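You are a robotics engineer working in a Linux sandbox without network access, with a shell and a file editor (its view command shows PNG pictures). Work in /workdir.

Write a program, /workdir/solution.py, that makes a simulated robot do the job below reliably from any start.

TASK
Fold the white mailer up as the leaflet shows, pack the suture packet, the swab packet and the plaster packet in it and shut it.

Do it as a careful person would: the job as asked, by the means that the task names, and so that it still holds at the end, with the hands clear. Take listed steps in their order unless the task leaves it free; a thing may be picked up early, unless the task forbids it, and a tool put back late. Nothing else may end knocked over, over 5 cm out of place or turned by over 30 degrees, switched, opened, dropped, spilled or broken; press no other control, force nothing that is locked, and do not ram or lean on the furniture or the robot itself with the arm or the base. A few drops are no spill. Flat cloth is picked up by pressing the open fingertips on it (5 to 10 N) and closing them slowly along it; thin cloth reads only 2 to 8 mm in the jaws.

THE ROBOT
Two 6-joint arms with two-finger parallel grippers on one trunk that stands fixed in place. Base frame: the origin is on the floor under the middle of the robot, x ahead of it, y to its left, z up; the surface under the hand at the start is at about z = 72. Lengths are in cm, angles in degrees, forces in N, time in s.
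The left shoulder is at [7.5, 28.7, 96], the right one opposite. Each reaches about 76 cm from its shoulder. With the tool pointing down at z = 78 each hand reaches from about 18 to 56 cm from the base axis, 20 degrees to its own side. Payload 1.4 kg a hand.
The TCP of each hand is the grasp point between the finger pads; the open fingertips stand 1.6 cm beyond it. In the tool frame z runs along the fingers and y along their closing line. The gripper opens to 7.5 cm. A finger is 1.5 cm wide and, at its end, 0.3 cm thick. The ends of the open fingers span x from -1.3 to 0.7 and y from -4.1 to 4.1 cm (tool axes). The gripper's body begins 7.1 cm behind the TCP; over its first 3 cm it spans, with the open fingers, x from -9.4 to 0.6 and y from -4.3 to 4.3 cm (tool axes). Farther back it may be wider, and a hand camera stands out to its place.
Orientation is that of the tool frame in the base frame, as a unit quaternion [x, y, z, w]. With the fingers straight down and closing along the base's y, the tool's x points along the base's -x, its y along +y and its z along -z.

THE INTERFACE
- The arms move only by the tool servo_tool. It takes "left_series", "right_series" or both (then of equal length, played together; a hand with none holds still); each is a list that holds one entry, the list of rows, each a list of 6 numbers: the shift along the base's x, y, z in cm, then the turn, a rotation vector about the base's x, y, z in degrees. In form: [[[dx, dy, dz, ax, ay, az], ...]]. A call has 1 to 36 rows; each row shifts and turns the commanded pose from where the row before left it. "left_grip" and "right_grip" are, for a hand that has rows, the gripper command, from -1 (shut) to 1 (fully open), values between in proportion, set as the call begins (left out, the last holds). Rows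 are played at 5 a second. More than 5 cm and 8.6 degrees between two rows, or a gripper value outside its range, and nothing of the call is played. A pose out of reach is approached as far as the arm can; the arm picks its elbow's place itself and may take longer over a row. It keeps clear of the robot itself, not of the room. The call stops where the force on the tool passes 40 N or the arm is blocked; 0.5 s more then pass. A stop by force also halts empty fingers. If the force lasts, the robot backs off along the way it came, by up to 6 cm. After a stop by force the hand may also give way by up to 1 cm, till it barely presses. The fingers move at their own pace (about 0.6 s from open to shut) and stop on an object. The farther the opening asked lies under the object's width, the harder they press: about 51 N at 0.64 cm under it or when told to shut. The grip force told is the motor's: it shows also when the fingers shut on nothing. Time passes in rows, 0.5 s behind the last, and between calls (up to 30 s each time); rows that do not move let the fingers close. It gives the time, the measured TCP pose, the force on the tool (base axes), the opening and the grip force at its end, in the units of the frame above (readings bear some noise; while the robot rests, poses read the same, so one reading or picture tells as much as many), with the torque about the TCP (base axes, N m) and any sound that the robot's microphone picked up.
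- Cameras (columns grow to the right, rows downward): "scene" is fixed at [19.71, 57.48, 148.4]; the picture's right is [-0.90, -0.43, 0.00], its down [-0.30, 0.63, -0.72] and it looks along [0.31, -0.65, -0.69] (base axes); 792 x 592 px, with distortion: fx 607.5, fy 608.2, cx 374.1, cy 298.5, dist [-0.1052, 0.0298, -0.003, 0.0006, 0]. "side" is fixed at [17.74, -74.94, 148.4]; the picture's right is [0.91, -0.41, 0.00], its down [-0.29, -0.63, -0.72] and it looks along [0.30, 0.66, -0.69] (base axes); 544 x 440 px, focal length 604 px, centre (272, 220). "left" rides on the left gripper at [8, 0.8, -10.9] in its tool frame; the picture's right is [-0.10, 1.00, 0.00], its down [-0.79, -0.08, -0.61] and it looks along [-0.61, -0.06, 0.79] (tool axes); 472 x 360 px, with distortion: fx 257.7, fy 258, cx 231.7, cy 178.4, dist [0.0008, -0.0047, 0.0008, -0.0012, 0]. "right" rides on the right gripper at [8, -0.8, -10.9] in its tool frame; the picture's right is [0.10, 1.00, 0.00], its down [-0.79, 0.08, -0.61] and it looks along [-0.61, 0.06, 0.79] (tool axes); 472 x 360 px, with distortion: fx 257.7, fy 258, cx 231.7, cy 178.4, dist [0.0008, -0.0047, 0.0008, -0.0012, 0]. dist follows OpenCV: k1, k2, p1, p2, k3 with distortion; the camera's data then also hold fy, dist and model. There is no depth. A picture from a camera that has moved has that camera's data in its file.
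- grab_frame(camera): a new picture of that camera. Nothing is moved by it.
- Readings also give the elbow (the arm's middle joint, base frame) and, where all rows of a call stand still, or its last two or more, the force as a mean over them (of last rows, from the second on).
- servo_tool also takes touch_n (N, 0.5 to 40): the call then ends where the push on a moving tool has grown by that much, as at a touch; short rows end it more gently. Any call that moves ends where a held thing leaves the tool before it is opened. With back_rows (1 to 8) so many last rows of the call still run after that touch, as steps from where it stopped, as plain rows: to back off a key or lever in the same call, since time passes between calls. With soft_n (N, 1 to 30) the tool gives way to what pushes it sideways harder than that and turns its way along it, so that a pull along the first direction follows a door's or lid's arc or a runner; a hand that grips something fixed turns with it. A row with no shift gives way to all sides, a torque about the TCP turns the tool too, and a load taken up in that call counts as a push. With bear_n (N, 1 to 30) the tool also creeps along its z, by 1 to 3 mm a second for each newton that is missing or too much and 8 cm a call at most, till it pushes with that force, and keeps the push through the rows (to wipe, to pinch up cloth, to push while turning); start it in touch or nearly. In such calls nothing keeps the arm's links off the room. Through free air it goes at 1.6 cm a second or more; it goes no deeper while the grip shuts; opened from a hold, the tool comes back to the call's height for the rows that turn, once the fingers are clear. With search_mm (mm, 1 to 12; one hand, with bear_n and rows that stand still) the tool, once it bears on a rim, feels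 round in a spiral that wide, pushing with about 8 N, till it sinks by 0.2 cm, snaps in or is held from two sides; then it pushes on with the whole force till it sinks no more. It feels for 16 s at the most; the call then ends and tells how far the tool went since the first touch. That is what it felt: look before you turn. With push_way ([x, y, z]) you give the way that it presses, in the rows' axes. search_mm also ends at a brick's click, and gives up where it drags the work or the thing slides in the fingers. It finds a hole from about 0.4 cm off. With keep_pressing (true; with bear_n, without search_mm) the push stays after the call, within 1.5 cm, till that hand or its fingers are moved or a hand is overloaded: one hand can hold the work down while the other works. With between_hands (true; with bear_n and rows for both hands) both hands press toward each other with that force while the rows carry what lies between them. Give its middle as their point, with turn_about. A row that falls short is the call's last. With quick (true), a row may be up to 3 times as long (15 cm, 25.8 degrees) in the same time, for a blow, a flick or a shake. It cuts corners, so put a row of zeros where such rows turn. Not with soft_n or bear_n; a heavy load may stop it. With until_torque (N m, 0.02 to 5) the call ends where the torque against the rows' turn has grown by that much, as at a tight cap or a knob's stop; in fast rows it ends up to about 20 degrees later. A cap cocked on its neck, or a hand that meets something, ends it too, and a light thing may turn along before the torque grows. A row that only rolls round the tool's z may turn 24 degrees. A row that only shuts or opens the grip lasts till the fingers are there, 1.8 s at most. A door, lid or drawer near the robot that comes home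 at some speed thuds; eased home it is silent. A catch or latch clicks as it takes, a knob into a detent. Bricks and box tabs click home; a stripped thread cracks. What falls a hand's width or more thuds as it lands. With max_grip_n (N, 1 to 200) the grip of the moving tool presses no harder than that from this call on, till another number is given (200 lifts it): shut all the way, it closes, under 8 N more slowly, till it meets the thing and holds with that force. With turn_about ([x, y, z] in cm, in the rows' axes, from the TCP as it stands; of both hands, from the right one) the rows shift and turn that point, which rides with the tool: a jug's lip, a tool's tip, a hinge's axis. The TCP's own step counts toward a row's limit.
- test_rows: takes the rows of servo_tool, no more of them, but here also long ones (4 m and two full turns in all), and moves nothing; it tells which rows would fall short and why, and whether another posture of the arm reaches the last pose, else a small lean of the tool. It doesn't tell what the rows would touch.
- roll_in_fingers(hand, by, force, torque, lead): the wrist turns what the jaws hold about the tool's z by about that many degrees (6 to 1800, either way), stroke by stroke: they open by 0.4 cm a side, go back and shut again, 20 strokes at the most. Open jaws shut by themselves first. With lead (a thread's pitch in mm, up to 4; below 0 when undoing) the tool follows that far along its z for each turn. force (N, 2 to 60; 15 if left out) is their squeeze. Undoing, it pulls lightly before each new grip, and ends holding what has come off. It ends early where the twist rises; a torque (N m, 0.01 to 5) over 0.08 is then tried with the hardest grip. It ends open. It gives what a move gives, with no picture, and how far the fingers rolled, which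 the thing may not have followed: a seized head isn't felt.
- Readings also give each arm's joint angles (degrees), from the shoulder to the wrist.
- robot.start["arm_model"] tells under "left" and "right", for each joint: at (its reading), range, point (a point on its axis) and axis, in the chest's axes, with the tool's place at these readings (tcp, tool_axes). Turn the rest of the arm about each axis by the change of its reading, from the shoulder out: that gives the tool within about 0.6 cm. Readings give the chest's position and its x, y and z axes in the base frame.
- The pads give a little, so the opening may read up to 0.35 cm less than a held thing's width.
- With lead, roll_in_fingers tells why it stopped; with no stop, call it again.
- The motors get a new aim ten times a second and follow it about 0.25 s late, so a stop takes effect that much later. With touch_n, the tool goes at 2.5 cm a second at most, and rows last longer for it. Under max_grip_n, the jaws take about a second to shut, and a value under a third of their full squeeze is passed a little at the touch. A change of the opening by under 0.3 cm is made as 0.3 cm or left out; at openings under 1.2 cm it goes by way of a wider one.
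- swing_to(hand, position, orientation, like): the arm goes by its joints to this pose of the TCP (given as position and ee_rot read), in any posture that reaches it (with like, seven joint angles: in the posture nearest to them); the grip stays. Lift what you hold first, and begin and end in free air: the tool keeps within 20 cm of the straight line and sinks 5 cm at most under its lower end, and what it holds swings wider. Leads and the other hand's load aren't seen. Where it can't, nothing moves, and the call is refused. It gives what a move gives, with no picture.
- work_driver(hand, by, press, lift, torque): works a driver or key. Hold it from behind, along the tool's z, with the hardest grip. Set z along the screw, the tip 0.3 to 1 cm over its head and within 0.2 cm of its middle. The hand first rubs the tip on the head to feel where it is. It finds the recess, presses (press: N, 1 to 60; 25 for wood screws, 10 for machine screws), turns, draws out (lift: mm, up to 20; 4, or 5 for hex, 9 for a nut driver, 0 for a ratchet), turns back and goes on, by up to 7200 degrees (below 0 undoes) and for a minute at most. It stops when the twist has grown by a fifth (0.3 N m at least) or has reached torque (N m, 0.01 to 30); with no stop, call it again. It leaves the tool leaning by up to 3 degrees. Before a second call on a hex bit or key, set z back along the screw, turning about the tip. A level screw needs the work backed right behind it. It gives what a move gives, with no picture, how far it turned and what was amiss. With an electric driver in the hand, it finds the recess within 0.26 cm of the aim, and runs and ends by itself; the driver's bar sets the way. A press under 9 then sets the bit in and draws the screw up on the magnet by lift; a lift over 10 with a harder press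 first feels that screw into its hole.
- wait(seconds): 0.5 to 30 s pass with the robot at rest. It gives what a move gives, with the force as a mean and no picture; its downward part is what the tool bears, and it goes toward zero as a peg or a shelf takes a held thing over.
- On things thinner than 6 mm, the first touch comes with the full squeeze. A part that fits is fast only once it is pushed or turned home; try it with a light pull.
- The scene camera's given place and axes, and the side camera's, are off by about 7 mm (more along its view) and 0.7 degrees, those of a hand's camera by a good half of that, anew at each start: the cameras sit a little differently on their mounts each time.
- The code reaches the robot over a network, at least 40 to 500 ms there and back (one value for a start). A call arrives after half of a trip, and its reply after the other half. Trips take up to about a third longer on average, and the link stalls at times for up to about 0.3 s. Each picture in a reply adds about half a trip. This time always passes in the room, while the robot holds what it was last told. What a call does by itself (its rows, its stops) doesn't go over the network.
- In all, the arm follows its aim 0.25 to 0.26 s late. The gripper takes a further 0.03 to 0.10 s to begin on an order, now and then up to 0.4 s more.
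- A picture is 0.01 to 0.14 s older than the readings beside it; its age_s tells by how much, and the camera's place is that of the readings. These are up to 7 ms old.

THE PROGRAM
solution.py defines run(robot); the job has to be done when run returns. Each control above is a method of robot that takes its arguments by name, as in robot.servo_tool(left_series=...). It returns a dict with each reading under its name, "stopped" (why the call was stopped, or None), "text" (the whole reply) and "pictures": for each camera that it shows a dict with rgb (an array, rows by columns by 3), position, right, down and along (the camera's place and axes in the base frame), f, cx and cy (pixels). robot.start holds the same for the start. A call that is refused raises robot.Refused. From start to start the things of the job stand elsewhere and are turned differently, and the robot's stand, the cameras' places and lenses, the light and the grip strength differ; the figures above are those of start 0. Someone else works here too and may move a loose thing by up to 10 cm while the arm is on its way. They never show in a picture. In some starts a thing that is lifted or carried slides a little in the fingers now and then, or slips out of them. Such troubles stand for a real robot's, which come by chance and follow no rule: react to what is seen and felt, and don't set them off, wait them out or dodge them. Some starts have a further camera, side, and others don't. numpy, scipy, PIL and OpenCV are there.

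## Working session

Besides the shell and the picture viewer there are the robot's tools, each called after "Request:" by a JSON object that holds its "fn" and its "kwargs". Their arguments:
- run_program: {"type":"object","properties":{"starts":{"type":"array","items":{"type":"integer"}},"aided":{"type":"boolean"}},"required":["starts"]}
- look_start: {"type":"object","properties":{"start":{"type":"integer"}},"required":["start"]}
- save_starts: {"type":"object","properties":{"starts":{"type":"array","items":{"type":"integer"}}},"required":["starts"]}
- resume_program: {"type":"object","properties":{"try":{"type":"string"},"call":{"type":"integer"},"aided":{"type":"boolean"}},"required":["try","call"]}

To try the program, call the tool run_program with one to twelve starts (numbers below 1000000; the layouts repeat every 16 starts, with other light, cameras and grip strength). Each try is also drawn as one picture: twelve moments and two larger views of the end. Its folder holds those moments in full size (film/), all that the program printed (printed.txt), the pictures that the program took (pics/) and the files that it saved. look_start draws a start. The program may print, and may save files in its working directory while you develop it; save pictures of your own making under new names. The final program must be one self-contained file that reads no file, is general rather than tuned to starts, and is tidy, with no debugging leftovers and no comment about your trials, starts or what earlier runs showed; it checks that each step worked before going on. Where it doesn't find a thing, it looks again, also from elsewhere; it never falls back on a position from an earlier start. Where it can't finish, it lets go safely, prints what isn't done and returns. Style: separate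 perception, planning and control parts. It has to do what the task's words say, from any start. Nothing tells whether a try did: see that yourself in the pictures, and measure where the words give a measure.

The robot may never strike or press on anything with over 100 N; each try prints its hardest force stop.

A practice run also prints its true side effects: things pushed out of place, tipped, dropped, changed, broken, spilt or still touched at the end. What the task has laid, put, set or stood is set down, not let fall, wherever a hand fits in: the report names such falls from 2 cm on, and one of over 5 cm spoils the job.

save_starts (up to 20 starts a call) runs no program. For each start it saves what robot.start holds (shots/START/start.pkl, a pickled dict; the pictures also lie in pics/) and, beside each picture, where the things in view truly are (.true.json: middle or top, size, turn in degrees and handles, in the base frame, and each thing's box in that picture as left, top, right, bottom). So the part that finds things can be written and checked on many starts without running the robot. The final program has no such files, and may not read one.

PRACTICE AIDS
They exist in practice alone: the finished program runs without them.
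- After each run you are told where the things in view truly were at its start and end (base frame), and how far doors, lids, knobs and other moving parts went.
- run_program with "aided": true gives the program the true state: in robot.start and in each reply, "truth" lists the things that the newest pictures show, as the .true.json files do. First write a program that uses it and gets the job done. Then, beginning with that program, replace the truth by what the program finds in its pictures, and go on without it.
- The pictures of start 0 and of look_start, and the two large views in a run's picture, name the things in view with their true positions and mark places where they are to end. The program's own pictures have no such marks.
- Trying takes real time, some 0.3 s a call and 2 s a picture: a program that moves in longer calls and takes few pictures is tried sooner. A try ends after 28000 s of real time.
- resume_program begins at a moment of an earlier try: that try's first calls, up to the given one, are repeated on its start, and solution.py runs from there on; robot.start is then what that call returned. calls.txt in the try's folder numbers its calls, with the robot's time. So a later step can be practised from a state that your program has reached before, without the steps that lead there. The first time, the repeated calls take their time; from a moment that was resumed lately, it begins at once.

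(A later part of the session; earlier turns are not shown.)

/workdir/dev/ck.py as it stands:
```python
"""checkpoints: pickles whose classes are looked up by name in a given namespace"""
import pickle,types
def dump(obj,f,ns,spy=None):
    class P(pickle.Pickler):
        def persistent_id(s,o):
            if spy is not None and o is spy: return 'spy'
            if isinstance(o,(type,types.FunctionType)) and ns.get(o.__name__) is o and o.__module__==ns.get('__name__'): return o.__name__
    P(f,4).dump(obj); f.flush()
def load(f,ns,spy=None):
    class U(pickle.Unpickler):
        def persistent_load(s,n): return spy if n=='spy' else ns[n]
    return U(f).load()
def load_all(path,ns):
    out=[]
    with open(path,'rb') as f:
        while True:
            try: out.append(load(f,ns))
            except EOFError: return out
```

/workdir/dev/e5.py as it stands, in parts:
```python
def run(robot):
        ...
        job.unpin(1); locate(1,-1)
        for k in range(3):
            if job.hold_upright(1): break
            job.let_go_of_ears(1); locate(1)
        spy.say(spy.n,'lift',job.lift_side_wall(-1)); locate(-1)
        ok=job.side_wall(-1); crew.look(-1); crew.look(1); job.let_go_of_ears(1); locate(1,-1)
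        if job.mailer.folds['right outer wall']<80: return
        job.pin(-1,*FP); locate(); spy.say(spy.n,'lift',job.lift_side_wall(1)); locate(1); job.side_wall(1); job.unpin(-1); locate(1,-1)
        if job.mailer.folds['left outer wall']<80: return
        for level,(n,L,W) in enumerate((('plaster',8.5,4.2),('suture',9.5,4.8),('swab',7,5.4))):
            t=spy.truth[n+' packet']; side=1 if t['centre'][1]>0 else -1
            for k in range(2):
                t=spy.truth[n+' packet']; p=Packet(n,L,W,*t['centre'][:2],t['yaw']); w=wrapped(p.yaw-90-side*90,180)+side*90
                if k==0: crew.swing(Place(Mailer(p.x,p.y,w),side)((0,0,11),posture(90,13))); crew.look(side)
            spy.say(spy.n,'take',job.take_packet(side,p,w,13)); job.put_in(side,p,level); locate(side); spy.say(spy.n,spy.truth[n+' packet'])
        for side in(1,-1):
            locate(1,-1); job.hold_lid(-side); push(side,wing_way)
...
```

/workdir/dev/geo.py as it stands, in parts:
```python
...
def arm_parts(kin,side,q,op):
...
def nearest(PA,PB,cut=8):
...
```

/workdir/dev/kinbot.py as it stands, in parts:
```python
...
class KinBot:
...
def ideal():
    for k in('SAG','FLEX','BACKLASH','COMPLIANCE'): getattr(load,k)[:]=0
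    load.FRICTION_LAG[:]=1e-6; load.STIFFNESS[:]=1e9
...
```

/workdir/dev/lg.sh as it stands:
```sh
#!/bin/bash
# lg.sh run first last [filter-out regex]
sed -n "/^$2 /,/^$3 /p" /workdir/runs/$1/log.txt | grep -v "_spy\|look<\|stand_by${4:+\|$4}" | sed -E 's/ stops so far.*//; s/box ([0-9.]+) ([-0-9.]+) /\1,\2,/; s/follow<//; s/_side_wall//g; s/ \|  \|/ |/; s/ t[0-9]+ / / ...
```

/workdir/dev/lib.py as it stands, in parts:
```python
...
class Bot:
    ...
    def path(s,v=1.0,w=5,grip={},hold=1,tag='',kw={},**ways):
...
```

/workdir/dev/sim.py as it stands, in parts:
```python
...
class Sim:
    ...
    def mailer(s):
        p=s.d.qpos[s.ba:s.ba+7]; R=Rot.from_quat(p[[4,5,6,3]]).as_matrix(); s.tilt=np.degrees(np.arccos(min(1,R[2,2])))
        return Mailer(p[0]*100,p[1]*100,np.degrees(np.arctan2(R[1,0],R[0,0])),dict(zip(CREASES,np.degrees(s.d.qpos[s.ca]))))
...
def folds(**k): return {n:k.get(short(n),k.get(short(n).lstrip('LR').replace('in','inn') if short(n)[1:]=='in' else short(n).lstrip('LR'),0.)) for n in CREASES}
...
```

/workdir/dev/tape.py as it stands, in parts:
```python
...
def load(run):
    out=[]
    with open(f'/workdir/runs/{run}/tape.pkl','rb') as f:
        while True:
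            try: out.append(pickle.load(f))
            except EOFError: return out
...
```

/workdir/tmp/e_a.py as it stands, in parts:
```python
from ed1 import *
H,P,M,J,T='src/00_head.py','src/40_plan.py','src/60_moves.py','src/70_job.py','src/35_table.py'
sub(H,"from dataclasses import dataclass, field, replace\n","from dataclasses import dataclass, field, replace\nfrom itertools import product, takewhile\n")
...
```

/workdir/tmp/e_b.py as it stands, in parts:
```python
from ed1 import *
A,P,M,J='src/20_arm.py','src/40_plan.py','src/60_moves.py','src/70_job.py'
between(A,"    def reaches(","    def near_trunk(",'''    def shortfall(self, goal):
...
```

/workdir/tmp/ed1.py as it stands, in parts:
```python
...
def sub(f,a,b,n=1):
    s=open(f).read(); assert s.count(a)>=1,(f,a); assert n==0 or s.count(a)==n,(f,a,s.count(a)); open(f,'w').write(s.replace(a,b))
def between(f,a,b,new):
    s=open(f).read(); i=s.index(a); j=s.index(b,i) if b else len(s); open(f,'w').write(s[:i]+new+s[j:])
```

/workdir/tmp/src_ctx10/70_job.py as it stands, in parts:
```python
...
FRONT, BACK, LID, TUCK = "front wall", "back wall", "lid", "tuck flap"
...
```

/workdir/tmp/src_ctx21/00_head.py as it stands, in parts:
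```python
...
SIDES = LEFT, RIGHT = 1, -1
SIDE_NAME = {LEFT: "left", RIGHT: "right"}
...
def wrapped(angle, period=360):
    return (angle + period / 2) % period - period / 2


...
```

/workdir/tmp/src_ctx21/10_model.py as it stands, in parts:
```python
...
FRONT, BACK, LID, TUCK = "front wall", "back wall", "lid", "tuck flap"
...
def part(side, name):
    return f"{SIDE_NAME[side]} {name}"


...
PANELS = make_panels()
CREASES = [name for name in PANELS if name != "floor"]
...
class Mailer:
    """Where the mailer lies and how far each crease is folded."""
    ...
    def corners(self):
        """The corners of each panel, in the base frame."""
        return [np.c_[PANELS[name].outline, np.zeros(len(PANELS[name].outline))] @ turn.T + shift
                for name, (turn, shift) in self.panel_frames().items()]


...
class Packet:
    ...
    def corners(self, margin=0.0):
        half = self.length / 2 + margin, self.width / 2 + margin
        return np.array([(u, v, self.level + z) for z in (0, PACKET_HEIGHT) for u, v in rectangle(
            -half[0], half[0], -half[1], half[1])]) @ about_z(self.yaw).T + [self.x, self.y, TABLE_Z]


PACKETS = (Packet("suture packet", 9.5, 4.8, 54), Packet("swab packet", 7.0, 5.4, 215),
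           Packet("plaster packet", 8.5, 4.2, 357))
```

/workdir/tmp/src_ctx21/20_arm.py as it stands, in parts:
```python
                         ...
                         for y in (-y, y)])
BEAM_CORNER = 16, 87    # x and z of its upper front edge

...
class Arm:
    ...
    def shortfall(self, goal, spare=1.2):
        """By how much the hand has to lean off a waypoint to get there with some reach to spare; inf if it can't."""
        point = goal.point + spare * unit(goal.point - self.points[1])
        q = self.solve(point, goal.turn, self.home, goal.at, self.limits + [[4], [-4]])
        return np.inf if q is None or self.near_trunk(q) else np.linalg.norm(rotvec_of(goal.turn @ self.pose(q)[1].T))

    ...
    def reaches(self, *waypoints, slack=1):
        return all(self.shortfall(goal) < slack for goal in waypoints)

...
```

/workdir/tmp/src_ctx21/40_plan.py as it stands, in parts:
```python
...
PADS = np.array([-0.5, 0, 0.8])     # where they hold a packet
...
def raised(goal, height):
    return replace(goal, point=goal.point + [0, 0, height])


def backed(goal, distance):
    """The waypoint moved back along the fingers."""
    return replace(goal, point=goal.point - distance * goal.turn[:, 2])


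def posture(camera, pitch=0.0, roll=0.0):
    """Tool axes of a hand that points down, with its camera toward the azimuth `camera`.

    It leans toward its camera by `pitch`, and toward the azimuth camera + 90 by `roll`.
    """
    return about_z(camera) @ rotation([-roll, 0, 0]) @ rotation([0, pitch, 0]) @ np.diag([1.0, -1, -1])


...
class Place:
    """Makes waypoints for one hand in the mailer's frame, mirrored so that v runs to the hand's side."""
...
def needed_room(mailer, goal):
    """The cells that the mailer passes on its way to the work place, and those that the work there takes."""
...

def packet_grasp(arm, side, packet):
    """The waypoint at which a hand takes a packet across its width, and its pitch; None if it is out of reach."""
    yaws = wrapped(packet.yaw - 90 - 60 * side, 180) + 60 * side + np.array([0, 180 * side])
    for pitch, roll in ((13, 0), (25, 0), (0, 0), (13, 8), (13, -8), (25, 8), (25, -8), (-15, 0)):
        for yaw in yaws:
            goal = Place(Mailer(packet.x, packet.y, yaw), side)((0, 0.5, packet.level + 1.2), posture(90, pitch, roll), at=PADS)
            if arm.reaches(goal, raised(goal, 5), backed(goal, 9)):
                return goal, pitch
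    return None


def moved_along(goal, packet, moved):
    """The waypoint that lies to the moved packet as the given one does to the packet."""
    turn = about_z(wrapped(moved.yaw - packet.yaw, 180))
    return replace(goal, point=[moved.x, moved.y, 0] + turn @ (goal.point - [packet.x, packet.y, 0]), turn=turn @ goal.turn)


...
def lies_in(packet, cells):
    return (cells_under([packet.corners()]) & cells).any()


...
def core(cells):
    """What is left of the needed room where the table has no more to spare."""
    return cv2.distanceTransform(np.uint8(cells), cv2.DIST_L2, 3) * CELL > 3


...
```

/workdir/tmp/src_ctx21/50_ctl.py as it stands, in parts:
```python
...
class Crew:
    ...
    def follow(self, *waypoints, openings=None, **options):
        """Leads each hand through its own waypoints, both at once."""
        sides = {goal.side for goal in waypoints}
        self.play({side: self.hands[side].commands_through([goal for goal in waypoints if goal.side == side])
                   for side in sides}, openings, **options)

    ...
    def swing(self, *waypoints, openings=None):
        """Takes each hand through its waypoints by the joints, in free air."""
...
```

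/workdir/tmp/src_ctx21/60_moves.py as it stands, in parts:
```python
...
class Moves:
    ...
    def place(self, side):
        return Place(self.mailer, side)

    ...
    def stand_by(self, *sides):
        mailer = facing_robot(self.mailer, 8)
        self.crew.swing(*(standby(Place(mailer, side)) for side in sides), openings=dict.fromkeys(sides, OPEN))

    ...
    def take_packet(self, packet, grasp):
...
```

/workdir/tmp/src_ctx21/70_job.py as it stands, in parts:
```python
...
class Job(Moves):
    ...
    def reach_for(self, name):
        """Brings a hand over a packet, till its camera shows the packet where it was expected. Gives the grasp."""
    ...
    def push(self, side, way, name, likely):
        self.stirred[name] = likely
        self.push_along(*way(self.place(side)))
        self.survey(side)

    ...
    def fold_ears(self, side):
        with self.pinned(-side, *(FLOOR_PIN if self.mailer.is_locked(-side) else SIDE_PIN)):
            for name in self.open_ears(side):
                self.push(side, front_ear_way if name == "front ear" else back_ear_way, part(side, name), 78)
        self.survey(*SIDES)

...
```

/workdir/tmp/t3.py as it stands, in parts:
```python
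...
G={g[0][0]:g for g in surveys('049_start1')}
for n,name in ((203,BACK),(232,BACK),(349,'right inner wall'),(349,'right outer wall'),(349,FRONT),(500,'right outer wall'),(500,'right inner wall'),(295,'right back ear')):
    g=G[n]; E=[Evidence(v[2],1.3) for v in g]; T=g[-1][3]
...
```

```bash
cd /workdir && cat > tmp/ed2.py <<'EOF'
from ed1 import *
sub('src/20_arm.py','''BEAM_CORNER = 16, 87''','''# Least and greatest corners of boxes round the hand's camera, the gripper's body and the wrist.
HAND_BOXES = np.array([[(0, -2.2, -14), (-9.4, -6, -12), (-7.5, -3, -26)], [(10.5, 2.2, -10), (0.6, 6, -5), (-1.5, 3, -12)]])
BEAM_CORNER = 16, 87''')
between('src/40_plan.py','def packet_grasp(','def moved_along','''def clearance(mailer, *waypoints):
    """How near the hand's bulk comes to the mailer at these waypoints."""
    points = np.array([first + share * (last - first) for panel in mailer.corners()
                       for first, last in product(panel, panel) for share in (0.25, 0.5, 1)])
    local = np.concatenate([(points - goal.point) @ goal.turn + goal.at for goal in waypoints])[:, None]
    return np.linalg.norm(local - np.clip(local, *HAND_BOXES), axis=2).min()


def packet_grasp(arm, side, packet, mailer):
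    """The waypoint at which a hand takes a packet across its width, and its pitch; None if it is out of reach."""
    yaws = wrapped(packet.yaw - 90 - 60 * side, 180) + 60 * side + np.array([0, 180 * side])
    best, most_room = None, -1
    for (pitch, roll), yaw in product(((13, 0), (25, 0), (0, 0), (13, 8), (13, -8), (25, 8), (25, -8), (-15, 0)), yaws):
        goal = Place(Mailer(packet.x, packet.y, yaw), side)((0, 0.5, packet.level + 1.2), posture(90, pitch, roll), at=PADS)
        way = goal, raised(goal, 5), backed(goal, 9)
        room = min(clearance(mailer, *way), 4)
        if room > most_room and arm.reaches(*way):
            best, most_room = (goal, pitch), room
    return best


''')
sub('src/70_job.py','packet_grasp(arm, side, packet)','packet_grasp(arm, side, packet, self.mailer)')
sub('src/70_job.py','''                self.push(side, front_ear_way if name == "front ear" else back_ear_way, part(side, name), 78)
''','''                if name == "front ear":
                    self.stirred[FRONT] = 70
                    self.push(side, front_ear_way, part(side, name), 86)
                else:
                    self.push(side, back_ear_way, part(side, name), 78)
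''')
EOF
PYTHONPATH=tmp python3 tmp/ed2.py; cat dev/load.py | head -30; cat src/33_track.py; grep -n "packet_grasp" -r dev/*.py src/* | head
```

```text
"""exec the src parts into one namespace for offline tests"""
import glob,sys
sys.path.insert(0,'/workdir/dev')
for _f in sorted(glob.glob('/workdir/src/[0-9]*.py')): exec(compile(open(_f).read(),_f,'exec'),globals())
np.set_printoptions(precision=2,suppress=True,linewidth=200)
def overlay(view,mailer,span=3,k=2):
    im=cv2.resize(view.rgb[:,:,::-1],None,fx=k,fy=k,interpolation=cv2.INTER_CUBIC); o=Outline(view,mailer); off,f=o.match(span)
    for p,a,b in zip(o.pixels,off,f): cv2.circle(im,tuple(np.int32(((p+.5)*k-.5)*16)),20,(0,200,0) if b and abs(a)<1.3 else (0,0,255),-1,16,4)
    return im
# ======================================================================================
# Perception: following the mailer as it is folded
# ======================================================================================

DIRECTIONS = 24
# How far each kind of crease may stand folded, and in what steps that is searched.
FOLD_RANGES = {"front wall": (120, 3), "back wall": (110, 2), "lid": (100, 2), "tuck flap": (130, 4), "ear": (110, 4),
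               "outer wall": (100, 3), "inner wall": (185, 4), "lid wing": (130, 4)}
FLAPS = [name for name in CREASES if not name.endswith("top")]


class Evidence:
    """For each pixel and direction: how much more a view shows an edge there than round about."""

    def __init__(self, view, tolerance):
        slope = np.array(np.gradient(view.grey)[::-1])
        size, angle = np.hypot(*slope), np.arctan2(-slope[1], -slope[0])
        grid = np.float32(np.indices(size.shape)[::-1])
        ahead, behind = (cv2.remap(size, *(grid + way * slope / (size + 1e-6)), cv2.INTER_LINEAR) for way in (1, -1))
        faint = max(2.5 * np.median(size[view.blocked == 0]), 3.5)
        ridges = (size >= ahead) * (size > behind) * size ** 3 / (size ** 3 + faint ** 3) * (view.blocked == 0)
        signed = [ridges * np.maximum(np.cos(angle - way), 0) ** 16 for way in np.arange(DIRECTIONS) * 2 * np.pi / DIRECTIONS]
        either = [one + other for one, other in zip(signed, signed[DIRECTIONS // 2:])]
        self.view, self.maps = view, []
        for image in np.float32(signed + either):
            near, around = (2.5 * tolerance * cv2.GaussianBlur(image, (0, 0), width) for width in (tolerance, 3 * tolerance))
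            self.maps.append(np.minimum(near, 1) - 0.5 * np.minimum(around, 1) - 0.2)
        self.maps = np.array(self.maps) * (view.blocked == 0)

    def score(self, outline, pixels=None):
        """How well the edges of an outline are borne out, at its own pixels or at other sets of them."""
        pixels = outline.pixels if pixels is None else pixels
        way = np.int32(np.rint(np.arctan2(*outline.across.T[::-1]) * DIRECTIONS / 2 / np.pi))
        which = np.where(outline.lit, way % DIRECTIONS, DIRECTIONS + way % (DIRECTIONS // 2))
        shown = self.view.shows(pixels)
        columns, rows = np.moveaxis(np.int32(np.rint(pixels * shown[..., None])), -1, 0)
        return (self.maps[which, rows, columns] * shown) @ outline.weights()


def merit(evidence, mailer):
    return sum(seen.score(Outline(seen.view, mailer, 2)) for seen in evidence)


def search_place(evidence, mailer, reach, step, unsure=()):
    """The mailer moved, within a reach (cm, degrees), to where its edges are borne out best. Near is favoured."""
    shifts = np.array([(x, y, 0) for x, y in product(steps(-reach[0], reach[0], step[0]), repeat=2)])
    sure, places = ~CARRIED[:, [name in unsure for name in CREASES]].any(1), []
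    for turn in steps(-reach[1], reach[1], step[1]):
        total = -6 * np.log1p((shifts ** 2).sum(1) + (turn / 4) ** 2)
        for seen in evidence:
            outline = Outline(seen.view, mailer.moved_to(*mailer.pose + [0, 0, turn]), 2)
            outline.length *= np.where(sure[outline.panel], 1, 0.15)
            total += seen.score(outline, seen.view.project(outline.points + shifts[:, None]))
        places.append((total.max(), *mailer.pose + shifts[total.argmax()] + [0, 0, turn]))
    return mailer.moved_to(*max(places)[1:])


def whole_fold(mailer, flap):
    """A flap's fold. An inner wall shares its bend with the narrow top that it hangs on."""
    return mailer.folds[flap] + (mailer.folds[PANELS[flap].parent] if flap.endswith("inner wall") else 0)


def refolded(mailer, folds):
    for flap, fold in folds.items():
        top = {PANELS[flap].parent: 0.55 * max(fold - 25, 0)} if flap.endswith("inner wall") else {}
        mailer = mailer.with_folds({**top, flap: fold - sum(top.values())})
    fixed = mailer.fixed_folds()
    held = {wall: np.clip(mailer.folds[wall], 80, 92) for wall in (FRONT, BACK) if fixed}
    return mailer.with_folds({**fixed, **held})


def search_folds(evidence, mailer, flaps, likely, pull, reach=200, coarse=1):
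    """The mailer with these flaps at the folds that are borne out best.

    Those of the likely mailers are favoured. A flap may well have sprung back from them, but hardly gone farther.
    """
    def choices(flap):
        most, step = next(limits for kind, limits in FOLD_RANGES.items() if flap.endswith(kind))
        now = whole_fold(mailer, flap)
        return steps(max(now - reach, -3), min(now + reach, most), coarse * step)

    def worth(folds):
        off, beyond = np.linalg.norm(expected - folds, axis=1).min(), (folds - expected.max(0)).max()
        doubt = pull * np.log1p((off / 8) ** 2) + np.interp(beyond, (10, 18), (0, 40))
        return merit(evidence, refolded(mailer, dict(zip(flaps, folds)))) - doubt

    expected = np.array([[whole_fold(one, flap) for flap in flaps] for one in likely])
    return refolded(mailer, dict(zip(flaps, max([*expected, *product(*map(choices, flaps))], key=worth))))


def search_flap(evidence, mailer, flap, likely, pull):
    """The same for one flap over its whole range. An outer wall is searched together with its inner wall."""
    if not flap.endswith("outer wall"):
        return search_folds(evidence, mailer, [flap], likely, pull)
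    pair = [flap, flap.replace("outer", "inner")]
    mailer = search_folds(evidence, mailer, pair, likely, pull, coarse=2.5)
    for each in pair:
        mailer = search_folds(evidence, mailer, [each], likely, pull, reach=12)
    return mailer


def fit_mailer(evidence, mailer, before, stirred):
    """Searches and fits the place and folds of a mailer that is roughly known."""
    def refined(mailer, spans):
        folds = [0 if name in mailer.fixed_folds() else 8 if name in stirred else 3 if mailer.folds[name] > 5 else 1
                 for name in CREASES]
        return fit_edges([seen.view for seen in evidence], mailer, spans, (0.5, 1.5), folds, (0.06, 0.12))

    likely = [mailer, before]
    for flap in sorted(FLAPS, key=lambda flap: "outer" not in flap):
        if flap in stirred and ("outer" in flap or flap not in mailer.fixed_folds()):
            mailer = search_flap(evidence, mailer, flap, likely, 5)
    fit = refined(mailer, (4, 3))
    mailer = fit.mailer
    for flap in FLAPS if len(evidence) > 1 else ():
        own, carried = np.array(list(PANELS)) == flap, CARRIED[:, CREASES.index(flap)]
        found = min((fit.support[panels].sum() + 3) / (fit.expected[panels].sum() + 1) for panels in (own, carried))
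        if flap not in mailer.fixed_folds():
            if found < 0.55:
                mailer = search_flap(evidence, mailer, flap, [mailer], 10)
            elif found < 0.85 and mailer.folds[flap] > 5:
                mailer = search_folds(evidence, mailer, [flap], [mailer], 8, reach=15)
        elif found < 0.4 and "outer" in flap:
            mailer = search_flap(evidence, mailer, flap, [mailer], 10)
    return refined(mailer, (3, 2))


def track_mailer(views, before, stirred):
    """Finds the mailer anew; `stirred` holds the likely folds of the creases that were worked on."""
    guess = before.with_folds({**{name: 0.0 for name, fold in before.folds.items() if fold < 4}, **stirred})
    evidence, fits = [Evidence(view, 1.3) for view in views], []

    def beginnings():
        yield search_place(evidence, guess, (2.1, 6), (0.3, 1.5), stirred), stirred
        yield guess, stirred
        if len(views) > 1:
            rough, loose = [Evidence(view, 3) for view in views], [name for name in FLAPS if guess.folds[name] > 5]
            far = [search_place(rough, mailer, (13, 36), (0.7, 3)) for mailer in [guess] + [before] * bool(stirred)]
            if guess.folds["back wall"] < 20:
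                far += [guess.moved_to(*find_blank(view).mailer.pose) for view in views]
            yield search_place(evidence, max(far, key=partial(merit, rough)), (0.9, 3), (0.3, 1)), [*stirred, *loose]
            yield search_place(evidence, fits[0].mailer, (0.9, 3), (0.3, 1)), [*stirred, *loose]

    for mailer, unsure in beginnings():
        fits.append(fit_mailer(evidence, mailer, before, unsure))
        fits.sort(key=lambda fit: -merit(evidence, fit.mailer))
        if fits[0].share > 0.7:
            break
    return fits[0]
src/40_plan.py:241:def packet_grasp(arm, side, packet, mailer):
src/70_job.py:140:            grasp = packet_grasp(arm, side, packet, self.mailer)
```

```bash
cd /workdir && cat tmp/fin.py; cat tmp/pk3.py | head -40; cat dev/hooks.py | head -120
```

```text
import sys,glob,re; sys.path.insert(0,'/workdir/dev')
import load,ck
from load import *
for d in sorted(glob.glob(f'/workdir/runs/{sys.argv[1]}_start*')):
    fs=sorted(glob.glob(d+'/ck_*.pkl'),key=lambda f:int(re.findall(r'ck_(\d+)',f)[0]))
    job,T,_,_=ck.load(open(fs[-1],'rb'),vars(load),None)
    m=T['white mailer']; R=about_z(m['yaw']+90); g=lambda n:T['white mailer '+n]['now']
    print(d[-3:],*[f'{n[:5]}{g(n):.0f}' for n in('lid','tuck flap','left lid wing','right lid wing','front wall','back wall')],'|',*[f"{p.name[:3]}{np.round((np.array(T[p.name]['centre'])-[*m['centre'][:2],72])@R,1)}t{T[p.name].get('tilt',0):.0f}" for p in PACKETS],'seen %.0f'%(job.fold(BACK)+job.fold(LID)))
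import sys,glob,re; sys.path.insert(0,'/workdir/dev')
import load,ck
from load import *
d='/workdir/runs/'+sys.argv[1]
for f in sorted(glob.glob(d+'/ck_*.pkl'),key=lambda f:int(re.findall(r'ck_(\d+)',f)[0]))[-9:]:
    job,T,_,_=ck.load(open(f,'rb'),vars(load),None)
    m=T['white mailer']; R=about_z(m['yaw']+90)
    print(f.split('_')[-1],*[f"{p.name[:3]}{np.round((np.array(T[p.name]['centre'])-[*m['centre'][:2],72])@R,1)}t{T[p.name].get('tilt',0):.0f}@{T[p.name]['n']}" for p in PACKETS])

# ---------------------------------------------------------------- development hooks
import sys,os,inspect,copy; sys.path.insert(0,'/workdir/dev')
import ck
np.set_printoptions(precision=1,suppress=True,linewidth=200)
def short(n): return n.replace('white mailer ','').replace('right ','R').replace('left ','L').replace(' wall','').replace('wall ','').replace('front ear','fe').replace('back ear','be').replace('lid wing','wing').replace(' flap','').replace('outer','out').replace('inner','in')
_rtj=Hand.command_for
def _spy_rtj(self,q,at=TIP,push=np.zeros(3)): self.at=at; return _rtj(self,q,at,push)
Hand.command_for=_spy_rtj
_look=Crew.look
def _spy_look(self,camera):
    v=_look(self,camera); s=self.robot
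    if isinstance(s,Spy):
        w=copy.copy(v); w.rgb=cv2.imencode('.png',np.ascontiguousarray(v.rgb))[1]; w.grey=w.blocked=None; w.hidden=np.packbits(v.hidden>0)
        ck.dump((s.n,camera,w,s.true_mailer() if s.truth else None,s.job.mailer,{k:t for k,t in s.truth.items() if 'packet' in k},dict(s.job.stirred),inspect.stack(0)[2 if '<' in inspect.stack(0)[1].function else 1].function,s.ages()),s.views,globals())
    return v
Crew.look=_spy_look
class Spy:
    def __init__(s,robot):
        s.robot=robot; s.Refused=robot.Refused; s.start=robot.start; s.n=0; s.log=open('log.txt','w'); s.views=open('views.pkl','wb'); s.truth={}; s.shown={}; s.job=None
        s.skip_to=None; s.stop_at='#'; s.resumed=robot.start.get('t',1)>0; s.note(s.start)
        if s.resumed:
            run,n,s.skip_to,s.stop_at=open('/workdir/dev/resume.txt').read().split(); s.n=int(n)
            s.old,s.truth,s.start,s.extra=ck.load(open(f'/workdir/runs/{run}/ck_{n}.pkl','rb'),globals(),s)
    def mark(s,label='',extra=None):
        ck.dump((s.job,s.truth,dict(s.start,pictures={}),extra),open(f'ck_{s.n}.pkl','wb'),globals(),s); s.say(s.n,'MARK',label)
    def note(s,r):
        for t in r.get('truth') or []: s.truth[t['name']]=dict(t,n=s.n)
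    def ages(s): return {n:s.n-s.truth.get('white mailer '+n,{'n':-999})['n'] for n in CREASES}
    def true_mailer(s):
        m=s.truth['white mailer']; f=dict(s.job.mailer.folds) if s.job.mailer else dict.fromkeys(CREASES,0.)
        f.update({n:s.truth['white mailer '+n]['now'] for n in CREASES if 'white mailer '+n in s.truth})
        M=Mailer(*m['centre'][:2],wrapped(m['yaw']+90),f)
        if getattr(s.job,'frame',None) is not None: a,b=s.job.frame; M=M.moved_to(*(b.origin+about_z(b.yaw-a.yaw)@(M.origin-a.origin))[:2],wrapped(M.yaw+b.yaw-a.yaw))
        return M
    def say(s,*a): print(*a,file=s.log,flush=True)
    def __getattr__(s,name):
        def call(**a):
            s.n+=1; r=getattr(s.robot,name)(**a); s.note(r); who=[f.function for f in inspect.stack(0)[1:7] if f.function not in('send','play','take','<listcomp>','run','_spy_look')][:2]; txt=''
            if 'white mailer' in s.truth:
                m=s.true_mailer(); ch={n:v for n,v in m.folds.items() if abs(v-s.shown.get(n,0))>2}; s.shown.update(ch); tilt=s.truth['white mailer']['tilt']
                txt=f"box {m.x:.1f} {m.y:.1f} {m.yaw:.0f}{' T%d'%tilt if tilt>1 else ''} | "+' '.join(f'{short(n)}={v:.0f}' for n,v in ch.items())
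            else: m=s.job.mailer
            for side,h in s.job.crew.hands.items():
                if h.name+'_series' in a and m is not None:
                    h.read(r); P=Place(m,side)
                    at=getattr(h,'at',TIP); at=at if abs(at[1])<.01 else np.array([at[0],np.sign(at[1])*h.opening/2,at[2]])
                    txt+=f" | {h.name[0]} {P.local(h.point(at))} F{np.round(P.axes.T@-h.force).astype(int)} op{h.opening:.1f}"+(f" g{h.squeeze:.0f}" if h.squeeze>1 and h.opening>.05 else '')
            s.say(f"{s.n} t{r.get('t',0):.0f} {'<'.join(who)}",txt,*[f'{k}:{v}' for k,v in r.items() if not k.startswith(('left_','right_','chest','left joints','right joints','stopped in')) and k not in('text','t','truth','pictures','taken') and v]); return r
        return call
def dev_job(robot):
    spy=Spy(robot); job=spy.job=Job(spy)
    if spy.resumed:
        crew=job.crew; job.__dict__.update(spy.old.__dict__); crew.__dict__.update(job.crew.__dict__); job.crew=crew
    return spy,job

_achieve=Job.achieve
def _spy_achieve(self,what,done,step,*a,tries=4):
    spy=self.crew.robot
    if spy.skip_to and spy.skip_to not in what: return
    spy.skip_to=None
    if spy.stop_at in what: raise GiveUp('dev stop')
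    def logged(*a):
        if 'straight' not in what or True: spy.mark(what)
        try: step(*a)
        except Trouble as e: spy.say(spy.n,'TROUBLE',e); raise
    _achieve(self,what,done,logged,*a,tries=tries)
Job.achieve=_spy_achieve
_bear=Job.get_bearings
def _spy_bear(self):
    _bear(self); spy=self.crew.robot
    if spy.truth:
        t=spy.true_mailer(); self.frame=t,self.mailer
        spy.say(spy.n,'BEARINGS off',self.mailer.pose-t.pose,'station',self.station,list(self.crew.fixed_poses),*[f"{k[:3]} {np.hypot(p.x-spy.truth[k]['centre'][0],p.y-spy.truth[k]['centre'][1]):.1f}" for k,p in self.packets.items() if k in spy.truth])
    for h in self.crew.hands.values(): spy.say('cal',h.arm.errors)
Job.get_bearings=_spy_bear
def run(robot):
    spy,job=dev_job(robot)
    try: job.do(); print('DONE')
    except GiveUp as e: print('GAVE UP',e)
    spy.mark('end')
    with suppress(Trouble): job.crew.swing(*map(parked,SIDES),openings=dict.fromkeys(SIDES,OPEN))
    job.crew.look('scene')
```

```bash
cd /workdir && head -50 tmp/z5.py; echo ------; head -40 tmp/z1.py; echo -----; head -30 tmp/h2.py; ls runs | tail -30
```

```text
import sys,glob,re; sys.path.insert(0,'/workdir/dev')
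import load,ck
from load import *
ims=[]
for d in sorted(glob.glob('/workdir/runs/05[4-7]_start*')):
    n=int(d.split('start')[1])
    if sys.argv[1:] and str(n%16) not in sys.argv[1:]: continue
    fs=sorted(glob.glob(d+'/ck_*.pkl'),key=lambda f:int(re.findall(r'ck_(\d+)',f)[0]))
    if len(fs)<2: continue
    job,truth,_,_=ck.load(open(fs[1],'rb'),vars(load),None)
    if job.bare is None: continue
    edge=MAP_X[job.bare].min()-1.5
    st=work_place(job.bare,job.mailer,max(edge,job.station[0]-6.4 if job.station[0]>36 else 0)); out=[]
    for y in (0,st[1]):
        needed=needed_room(job.mailer,np.array([job.station[0],y,0])); P=dict(job.packets); o=[]
        for k,p in P.items():
            if np.isnan(p.x) or not lies_in(p,needed): continue
            side=LEFT if p.y>0 else RIGHT
            try:
                s=packet_spot(job.crew.hands[side].arm,side,p,13,needed,[q for q in P.values() if q.name!=k],job.bare); P[k]=s
                o.append(f'{k[:3]}({p.x:.0f},{p.y:.0f})>{s.x:.0f},{s.y:.0f}'+'!'*bool(lies_in(s,needed)))
            except Trouble: o.append(k[:3]+' NONE')
        out.append(' '.join(o))
        if st[1]==0: break
    print(n%16,n,st,*out,sep=' | ')
    im=np.full((*MAP_X.shape,3),90,np.uint8); im[job.bare]=200; im[needed]=im[needed]*[.7,.7,1]; im[cells_under([p.corners() for p in P.values() if not np.isnan(p.x)])]=255,0,0
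    ims.append(cv2.resize(im[:19:-1,::-1],None,fx=1.5,fy=1.5))
while len(ims)%4: ims.append(ims[0]*0)
cv2.imwrite('m.png',np.vstack([np.hstack(ims[i:i+4]) for i in range(0,len(ims),4)]))
------
"how far out (|y|) do the arms' parts come below given heights, per step"
import sys,inspect; sys.path.insert(0,'/workdir/dev')
import r3,kinbot
from kinbot import *
bots=[]; _i=KinBot.__init__
def init(s,*a,**k): _i(s,*a,**k); s.check=False; bots.append(s)
KinBot.__init__=init
_s=KinBot.servo_tool
def st(s,**a):
    s.label='<'.join([f.function for f in inspect.stack(0)[1:9] if f.function not in('send','play','follow','approach','g','<lambda>','in_place','achieve','work')][:2]); return _s(s,**a)
KinBot.servo_tool=st
r3.dry(int(sys.argv[1]),True); bot=bots[0]
for z in (3.5,7.5,12):
    out={}
    for label,pts in low_shapes(bot,z):
        i=np.abs(pts[:,1]).argmax()
        if abs(pts[i,1])>abs(out.get(label,[0,0])[1]): out[label]=pts[i]
    print('below',z,*[f'\n   {k} x{v[0]:.0f} y{v[1]:.1f}' for k,v in sorted(out.items(),key=lambda kv:-abs(kv[1][1])) if abs(v[1])>26])
-----
import sys; sys.path.insert(0,'/workdir/dev')
from kinbot import *
import load
ideal(); load.LID_PITCH=float(sys.argv[1])
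def test(x,y,yaw):
    bot=KinBot(10,check='c' in sys.argv); job=Job(bot); crew=job.crew
    f={k:90 for k in CREASES}; f.update({LID:0,TUCK:0,'left lid wing':0,'right lid wing':0,FRONT:87,BACK:87})
    job.mailer=Mailer(x,y,yaw,f); bot.hold=dict(left=.3,right=.3)
    def survey(*s): job.mailer=refolded(job.mailer.with_folds(job.stirred),{}); job.stirred={}
    job.survey=survey
    def wrap(name):
        f=getattr(job,name)
        def g(*a):
            old=bot.label; bot.label=name+str(a[0] if a and isinstance(a[0],int) else ''); 
            try: return f(*a)
            finally: bot.label=old
        setattr(job,name,g)
    for k in 'hold_lid let_go_of_lid bend_tuck_flap push_along pin_side_wall let_go_of_side_wall lower_lid press_lid_home stand_by'.split(): wrap(k)
    job.stand_by(*SIDES); bot.trace=[]
    try:
        job.fold_wing(LEFT); job.fold_wing(RIGHT); job.fold_tuck_flap(); job.pin_side_wall(RIGHT)
        job.lower_lid(LEFT)
    except Trouble as e: print('T',e)
    job.press_lid_home(LEFT)
    out={}
    for n,l,q,g in bot.trace:
        for h in q:
            lim=bot.arm[h].limits; m=np.minimum(q[h]-lim[0],lim[1]-q[h]); k=(l,h[0]); out[k]=np.minimum(out.get(k,999),m)
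    print(x,y,yaw,*[f"{l}/{h}:"+','.join(f'j{i}={v:.0f}' for i,v in enumerate(m) if v<(12 if i==2 else 5)) for (l,h),m in out.items() if m[2]<12 or m.min()<5],{k:float(v) for k,v in bot.guard.items() if v<2})

056_start89
056_start90
056_start92
056_start94
057_start100
057_start101
057_start102
057_start103
057_start104
057_start107
057_start108
057_start109
057_start110
057_start111
057_start96
057_start97
058_start101
059_start102
060_start113
060_start114
060_start115
060_start116
060_start117
060_start118
060_start121
060_start123
060_start124
060_start125
060_start126
060_start127
```

```bash
cd /workdir/tmp && cat > g1.py <<'EOF'
"Monte Carlo: clearance of the arm from the standing box while fetching packets"
import sys; sys.path.insert(0,'/workdir/dev')
from kinbot import *
import load
ideal(); rng=np.random.default_rng(int(sys.argv[1])); old='old' in sys.argv
if old: load.clearance=lambda *a:9
res=[]
for it in range(int(sys.argv[2])):
    bot=KinBot(10,check=False); job=Job(bot); crew=job.crew
    f={k:90 for k in CREASES}; f.update({LID:0,TUCK:0,'left lid wing':0,'right lid wing':0,FRONT:87,BACK:87})
    job.mailer=M=Mailer(rng.uniform(41.5,44),rng.uniform(-2.5,2.5),rng.uniform(-5,5),f)
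    needed=core(needed_room(M,np.array([42,0,0]))) if 'core' in sys.argv else needed_room(M,np.array([42,0,0]))
    while True:
        p=replace(PACKETS[it%3],x=rng.uniform(27,66),y=rng.uniform(-42,42),yaw=rng.uniform(-90,90))
        if not lies_in(p,needed) and abs(p.y)>15: break
    job.packets={p.name:p}; job.stand_by(*SIDES); bot.trace=[]; crew.look=lambda c:None; job.check_hold=lambda *a:0
    load.find_packet=lambda v,q:(q,.1)
    side=LEFT if p.y>0 else RIGHT; g=packet_grasp(crew.hands[side].arm,side,p,M)
    if g is None: continue
    try:
        bot.label='reach'; grasp,pitch=job.reach_for(p.name); bot.label='take'; job.take_packet(p,grasp); crew.follow(replace(raised(grasp,9),pace=2))
        bot.label='swing'; crew.swing(job.place(side)((-3,27,11),posture(90,max(pitch,-5),17),at=PADS))
    except Trouble as e: print('T',e); continue
    B={k:np.vstack([v,v+1e-3]) for k,v in zip(PANELS,M.corners()) if k in('lid','left lid wing','right lid wing','tuck flap','left outer wall','right outer wall')}; near=(4,None,None,None); h=SIDE_NAME[side]
    for _,l,q,gg in bot.trace:
        near=min(near,(*geo.nearest({k:v for k,v in geo.arm_parts(geo.KIN[h],h,q[h],gg[h]).items() if k!='upper'},B,4),l),key=lambda x:x[0])
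    res.append(near[0])
    if near[0]<2.5: print(f'{p.x-M.x:.0f},{p.y-M.y:.0f} yaw{p.yaw:.0f} pitch{pitch} cam az {np.degrees(np.arctan2(grasp.turn[1,0],grasp.turn[0,0]))*side:.0f}',np.round(near[0],1),near[1:],'own %.1f'%clearance(M,grasp,raised(grasp,5),backed(grasp,9)))
res=np.array(res); print(len(res),'under 0.5,1.5,2.5:',[(res<t).sum() for t in(.5,1.5,2.5)])
EOF
(timeout 500 python3 g1.py 1 150 old > g1_old.txt 2>&1 &) ; timeout 500 python3 g1.py 1 150 > g1_new.txt 2>&1; sleep 3; cat g1_old.txt; echo; cat g1_new.txt
```

```text
10,30 yaw65 pitch13 cam az -115 2.4 ('cam', 'left lid wing', 'take') own 1.6
144 under 0.5,1.5,2.5: [np.int64(0), np.int64(0), np.int64(1)]

144 under 0.5,1.5,2.5: [np.int64(0), np.int64(0), np.int64(0)]
```

```bash
cd /workdir/tmp && (timeout 500 python3 g1.py 2 300 old core > g1_old.txt 2>&1 &) ; timeout 500 python3 g1.py 2 300 core > g1_new.txt 2>&1; sleep 3; cat g1_old.txt; echo; cat g1_new.txt; grep -n "MARK pack" ../runs/060_start115/log.txt
```

```text
19,29 yaw53 pitch25 cam az -127 1.3 ('cam', 'left lid wing', 'take') own 1.3
13,26 yaw58 pitch13 cam az -122 0.5 ('cam', 'left lid wing', 'take') own 0.0
23,-27 yaw-46 pitch25 cam az -130 1.7 ('cam', 'right lid wing', 'take') own 1.6
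22,-27 yaw-44 pitch25 cam az -132 1.8 ('cam', 'right lid wing', 'take') own 1.8
19,-30 yaw-59 pitch25 cam az -121 1.8 ('cam', 'right lid wing', 'take') own 1.6
287 under 0.5,1.5,2.5: [np.int64(1), np.int64(2), np.int64(5)]

13,26 yaw58 pitch-15 cam az 58 1.6 ('plate', 'left lid wing', 'take') own 1.6
23,-27 yaw-46 pitch25 cam az -130 1.7 ('cam', 'right lid wing', 'take') own 1.6
22,-27 yaw-44 pitch25 cam az -132 1.8 ('cam', 'right lid wing', 'take') own 1.8
287 under 0.5,1.5,2.5: [np.int64(0), np.int64(0), np.int64(3)]
380:339 MARK packing the suture packet
400:357 MARK packing the swab packet
420:375 MARK packing the plaster packet
```

```bash
cd /workdir/tmp && cat > g2.py <<'EOF'
import sys,glob,re; sys.path.insert(0,'/workdir/dev')
import load,ck
from load import *
job,T,_,_=ck.load(open('/workdir/runs/060_start115/ck_357.pkl','rb'),vars(load),None)
p=job.packets['swab packet']; M=job.mailer; print(p,M.pose,{k:round(v) for k,v in M.folds.items() if k in(LID,BACK,TUCK) or 'wing' in k})
side=LEFT; arm=job.crew.hands[side].arm
yaws = wrapped(p.yaw - 90 - 60 * side, 180) + 60 * side + np.array([0, 180 * side])
for (pitch, roll), yaw in product(((13, 0), (25, 0), (0, 0), (13, 8), (13, -8), (25, 8), (25, -8), (-15, 0),(25,16),(25,-16),(13,16),(13,-16),(-25,0)), yaws):
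    goal = Place(Mailer(p.x, p.y, yaw), side)((0, 0.5, p.level + 1.2), posture(90, pitch, roll), at=PADS)
    way = goal, raised(goal, 5), backed(goal, 9)
    print(pitch,roll,round(yaw),arm.reaches(*way),[round(arm.shortfall(w),1) for w in way],[round(clearance(M,w),1) for w in way])
EOF
python3 g2.py; cd ..; W=170 dev/lg.sh 060_start115 357 375 xxx
```

```text
Packet(name='swab packet', length=7.0, width=5.4, hue=215, x=np.float64(59.730858612060544), y=np.float64(28.577255630493163), yaw=np.int64(54), level=0.0) [41.27  1.18 -4.21] {'back wall': 89, 'lid': -1, 'tuck flap': 1, 'left lid wing': -1, 'right lid wing': 0}
13 0 144 False [np.float64(0.6), np.float64(1.7), np.float64(0.9)] [np.float64(3.7), np.float64(4.4), np.float64(4.5)]
13 0 324 False [inf, inf, inf] [np.float64(11.6), np.float64(11.3), np.float64(13.7)]
25 0 144 True [np.float64(0.0), np.float64(0.0), np.float64(0.0)] [np.float64(1.9), np.float64(1.6), np.float64(0.3)]
25 0 324 False [inf, inf, inf] [np.float64(13.2), np.float64(13.1), np.float64(17.4)]
0 0 144 False [np.float64(8.0), np.float64(9.0), np.float64(10.7)] [np.float64(6.7), np.float64(7.2), np.float64(9.4)]
0 0 324 False [inf, inf, np.float64(9.3)] [np.float64(9.8), np.float64(9.8), np.float64(9.9)]
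13 8 144 False [np.float64(7.3), np.float64(8.3), np.float64(10.0)] [np.float64(3.7), np.float64(4.5), np.float64(4.7)]
13 8 324 False [inf, inf, inf] [np.float64(11.6), np.float64(11.3), np.float64(13.7)]
13 -8 144 True [np.float64(0.0), np.float64(0.0), np.float64(0.0)] [np.float64(3.7), np.float64(4.4), np.float64(4.4)]
13 -8 324 False [inf, inf, inf] [np.float64(11.6), np.float64(11.3), np.float64(13.8)]
25 8 144 False [np.float64(1.1), np.float64(2.1), np.float64(2.2)] [np.float64(1.8), np.float64(1.7), np.float64(0.4)]
25 8 324 False [inf, inf, inf] [np.float64(13.2), np.float64(13.1), np.float64(17.4)]
25 -8 144 True [np.float64(0.0), np.float64(0.0), np.float64(0.0)] [np.float64(2.0), np.float64(1.6), np.float64(0.4)]
25 -8 324 False [inf, inf, inf] [np.float64(13.1), np.float64(13.1), np.float64(17.4)]
-15 0 144 False [inf, inf, inf] [np.float64(9.9), np.float64(11.1), np.float64(15.1)]
-15 0 324 False [np.float64(5.4), np.float64(5.4), np.float64(3.2)] [np.float64(6.8), np.float64(7.0), np.float64(5.8)]
25 16 144 False [np.float64(7.8), np.float64(8.6), np.float64(11.2)] [np.float64(2.2), np.float64(2.1), np.float64(1.9)]
25 16 324 False [inf, inf, inf] [np.float64(13.2), np.float64(13.1), np.float64(17.4)]
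25 -16 144 True [np.float64(0.0), np.float64(0.0), np.float64(0.0)] [np.float64(1.9), np.float64(1.6), np.float64(0.8)]
25 -16 324 False [inf, inf, inf] [np.float64(13.1), np.float64(13.2), np.float64(17.6)]
13 16 144 False [inf, inf, inf] [np.float64(4.3), np.float64(4.7), np.float64(5.6)]
13 16 324 False [inf, inf, inf] [np.float64(11.6), np.float64(11.3), np.float64(13.8)]
13 -16 144 True [np.float64(0.0), np.float64(0.0), np.float64(0.0)] [np.float64(3.7), np.float64(4.4), np.float64(4.7)]
13 -16 324 False [inf, inf, inf] [np.float64(11.5), np.float64(11.3), np.float64(14.0)]
-25 0 144 False [inf, inf, inf] [np.float64(12.4), np.float64(13.8), np.float64(18.7)]
-25 0 324 False [np.float64(4.1), np.float64(4.1), np.float64(0.2)] [np.float64(4.4), np.float64(5.2), np.float64(2.5)]
357 SEEN 2v 0.5s 0.82/730 d -0.06 -0.13 -0.0 
357 MARK packing the swab packet
358 swing<look_from 41.3,1.3,-4 | l [14.4 25.1 8.7] F[6 -1 -1] op7.5
360 approach 41.5,1.4,-3 T11 | Lwing=-1 | l [16.8 26.7 5.9] F[4 -2 -5] op7.5
361 take_packet 40.3,-1.5,3 | l [20.2 28.2 1.1] F[7 0 -4] op7.5
362 grip<take_packet 40.3,-1.5,3 | l [20.9 28.1 1. ] F[5 0 -3] op5.3 g10
363 take_packet 40.3,-1.5,3 | l [19.9 28.3 3.6] F[-1 0 2] op5.3 g10
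364 pack 40.3,-1.5,3 | l [19.9 28.4 8.7] F[0 0 2] op5.3 g10
365 swing<put_in 40.3,-1.5,3 | l [1.1 29.5 9. ] F[-4 1 1] op5.3 g10
366 approach 40.3,-1.5,3 | l [-0.2 3.1 10.3] F[3 -3 0] op5.3 g10
367 put_in 40.8,-1.3,1 | l [1.4 2.8 3.5] F[4 -2 -1] op5.3 g10
368 grip<put_in 41.1,-1.2,-1 | l [1.1 2.6 3.6] F[3 -2 -2] op6.2
369 put_in 41.1,-1.2,-1 | l [-0.9 3. 10.6] F[-2 0 1] op6.2
370 look_inside 41.1,-1.2,-1 | l [-1.4 2.7 11.6] F[3 -4 1] op5.5
372 look_inside 41.1,-1.2,-1 | l [-2.2 18.6 13.6] F[-3 3 0] op5.5
```

```bash
cd /workdir && sed -i 's/room = min(clearance(mailer, \*way), 4)/room = min(clearance(mailer, *way), 3.5)/' src/40_plan.py && cat dev/e8.py && cat dev/ck.py && ls tmp/*.py | tr '\n' ' ' && grep -l "views.pkl" tmp/*.py dev/*.py
```

```text
import time
_track=track_mailer
def track_mailer(views,before,stirred):
    t=time.process_time(); fit=_track(views,before,stirred); track_mailer.last=f'{len(views)}v {time.process_time()-t:.1f}s {fit.share:.2f}/{fit.expected.sum():.0f}'; return fit
_survey=Job.survey
OVERRIDE=False
def _checked_survey(self,*sides):
    spy=self.crew.robot; lost=None
    try: _survey(self,*sides)
    except Trouble as e: lost=e
    if not spy.truth or getattr(spy.job,'frame',None) is None:
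        spy.say(spy.n,'SEEN',track_mailer.last,self.mailer.pose,*[f'{short(n)}={v:.0f}' for n,v in self.mailer.folds.items() if abs(v)>3],'LOST' if lost else '')
        if lost: raise lost
        return
    T,M,ages=spy.true_mailer(),self.mailer,spy.ages(); d=(M.origin-T.origin)@about_z(T.yaw); dy=wrapped(M.yaw-T.yaw)
    far=SIDE_NAME[-sides[0]] if len(sides)==1 else '#'
    err={n:whole_fold(M,n)-whole_fold(T,n) for n in FLAPS if ages[n]<len(sides) and not n.startswith(far)}
    wrong=[n for n,e in err.items() if abs(e)>15]; off=np.linalg.norm(d)>.9 or abs(dy)>3.5
    spy.say(spy.n,'SEEN',track_mailer.last,f'd {d[0]:.2f} {d[1]:.2f} {dy:.1f}',*[f'{short(n)}{whole_fold(T,n):.0f}{e:+.0f}' for n,e in err.items() if abs(e)>3.5],'WRONG' if wrong or off else '','LOST' if lost else '')
    if OVERRIDE and (wrong or off or lost):
        self.mailer=replace(T,folds={n:T.folds[n] if ages[n]<len(sides) else M.folds[n] for n in CREASES}); self.stirred={}
    elif lost: raise lost
Job.survey=_checked_survey
_take=Crew.take
def _timed_take(self,reply):
    if reply.get('t',0)>2000 and not getattr(self,'late',0): self.late=1; raise GiveUp('dev time limit')
    return _take(self,reply)
Crew.take=_timed_take
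"""checkpoints: pickles whose classes are looked up by name in a given namespace"""
import pickle,types
def dump(obj,f,ns,spy=None):
    class P(pickle.Pickler):
        def persistent_id(s,o):
            if spy is not None and o is spy: return 'spy'
            if isinstance(o,(type,types.FunctionType)) and ns.get(o.__name__) is o and o.__module__==ns.get('__name__'): return o.__name__
    P(f,4).dump(obj); f.flush()
def load(f,ns,spy=None):
    class U(pickle.Unpickler):
        def persistent_load(s,n): return spy if n=='spy' else ns[n]
    return U(f).load()
def load_all(path,ns):
    out=[]
    with open(path,'rb') as f:
        while True:
            try: out.append(load(f,ns))
            except EOFError: return out
tmp/60_job_clamp.py tmp/60_job_ctx7.py tmp/c1.py tmp/draws.py tmp/e_a.py tmp/e_b.py tmp/e_c.py tmp/e_d.py tmp/e_e.py tmp/e_f.py tmp/e_g.py tmp/e_h.py tmp/e_i.py tmp/e_j.py tmp/e_k.py tmp/e_l.py tmp/e_m.py tmp/ea.py tmp/ed1.py tmp/ed2.py tmp/ed20.py tmp/ed21.py tmp/ed22.py tmp/ed23.py tmp/ed24.py tmp/ed25.py tmp/ed30.py tmp/eo.py tmp/eo2.py tmp/eo3.py tmp/f1.py tmp/fin.py tmp/g1.py tmp/g2.py tmp/h1.py tmp/h2.py tmp/h3.py tmp/hk.py tmp/jumps.py tmp/k1.py tmp/ls.py tmp/mkck.py tmp/ms.py tmp/ms2.py tmp/p1.py tmp/p2.py tmp/p3.py tmp/p4.py tmp/p5.py tmp/p6.py tmp/p7.py tmp/pf.py tmp/pk.py tmp/pk2.py tmp/pk3.py tmp/q1.py tmp/q2.py tmp/q3.py tmp/q4.py tmp/q5.py tmp/q6.py tmp/q7.py tmp/r1.py tmp/r2.py tmp/r3.py tmp/r4.py tmp/r5.py tmp/rp.py tmp/s1.py tmp/s2.py tmp/s3.py tmp/s4.py tmp/s5.py tmp/s6.py tmp/t1.py tmp/t10.py tmp/t11.py tmp/t12.py tmp/t2.py tmp/t3.py tmp/t4.py tmp/t5.py tmp/t6.py tmp/t9.py tmp/tk.py tmp/top.py tmp/v0.py tmp/v1.py tmp/v2.py tmp/v3.py tmp/v4.py tmp/v5.py tmp/w1.py tmp/w2.py tmp/w3.py tmp/w4.py tmp/w5.py tmp/w6.py tmp/w7.py tmp/w8.py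 tmp/walls.py tmp/z1.py tmp/z2.py tmp/z3.py tmp/z4.py tmp/z5.py tmp/mkck.py
tmp/ms.py
tmp/ms2.py
tmp/pk2.py
tmp/v0.py
dev/hooks.py
dev/vw.py
```

```bash
cd /workdir && cat dev/vw.py; cat tmp/v1.py | head -40
```

```text
"""logged views: vs=views('045_start3') -> list of (call, camera, View, true mailer, job mailer, packets)"""
from load import *
import load,ck
def revive(w):
    rgb=cv2.imdecode(w.rgb,1); v=View(dict(rgb=rgb,f=1,cx=0,cy=0,position=w.position,right=w.axes[0],down=w.axes[1],along=w.axes[2]))
    for k,x in w.__dict__.items():
        if x is not None and k not in('rgb','hidden'): setattr(v,k,x)
    if getattr(w,'hidden',None) is not None and w.hidden.ndim==1: v.hidden=np.unpackbits(w.hidden)[:v.grey.size].reshape(v.grey.shape); v.blocked|=v.hidden
    return v
def views(run):
    return [(n,c,revive(w),*r) for n,c,w,*r in ck.load_all(f'/workdir/runs/{run}/views.pkl',load.__dict__)]
import sys; sys.path.insert(0,'/workdir/dev')
from vw import *
def sheet(items,cols,w=330):
    ims=[]
    for lab,im in items:
        im=cv2.resize(im,(w,int(w*360/472)),interpolation=cv2.INTER_AREA); cv2.putText(im,str(lab),(3,14),0,.5,(0,0,255),1); ims.append(im)
    while len(ims)%cols: ims.append(ims[0]*0)
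    cv2.imwrite('/workdir/tmp/m.png',np.vstack([np.hstack(ims[i:i+cols]) for i in range(0,len(ims),cols)]))
if __name__=='__main__':
    vs=[v for v in views('035_start3') if v[0]>35][:20]
    sheet([(f'{v[0]} {v[1]}',v[2].rgb[:,:,::-1]) for v in vs],5)
```

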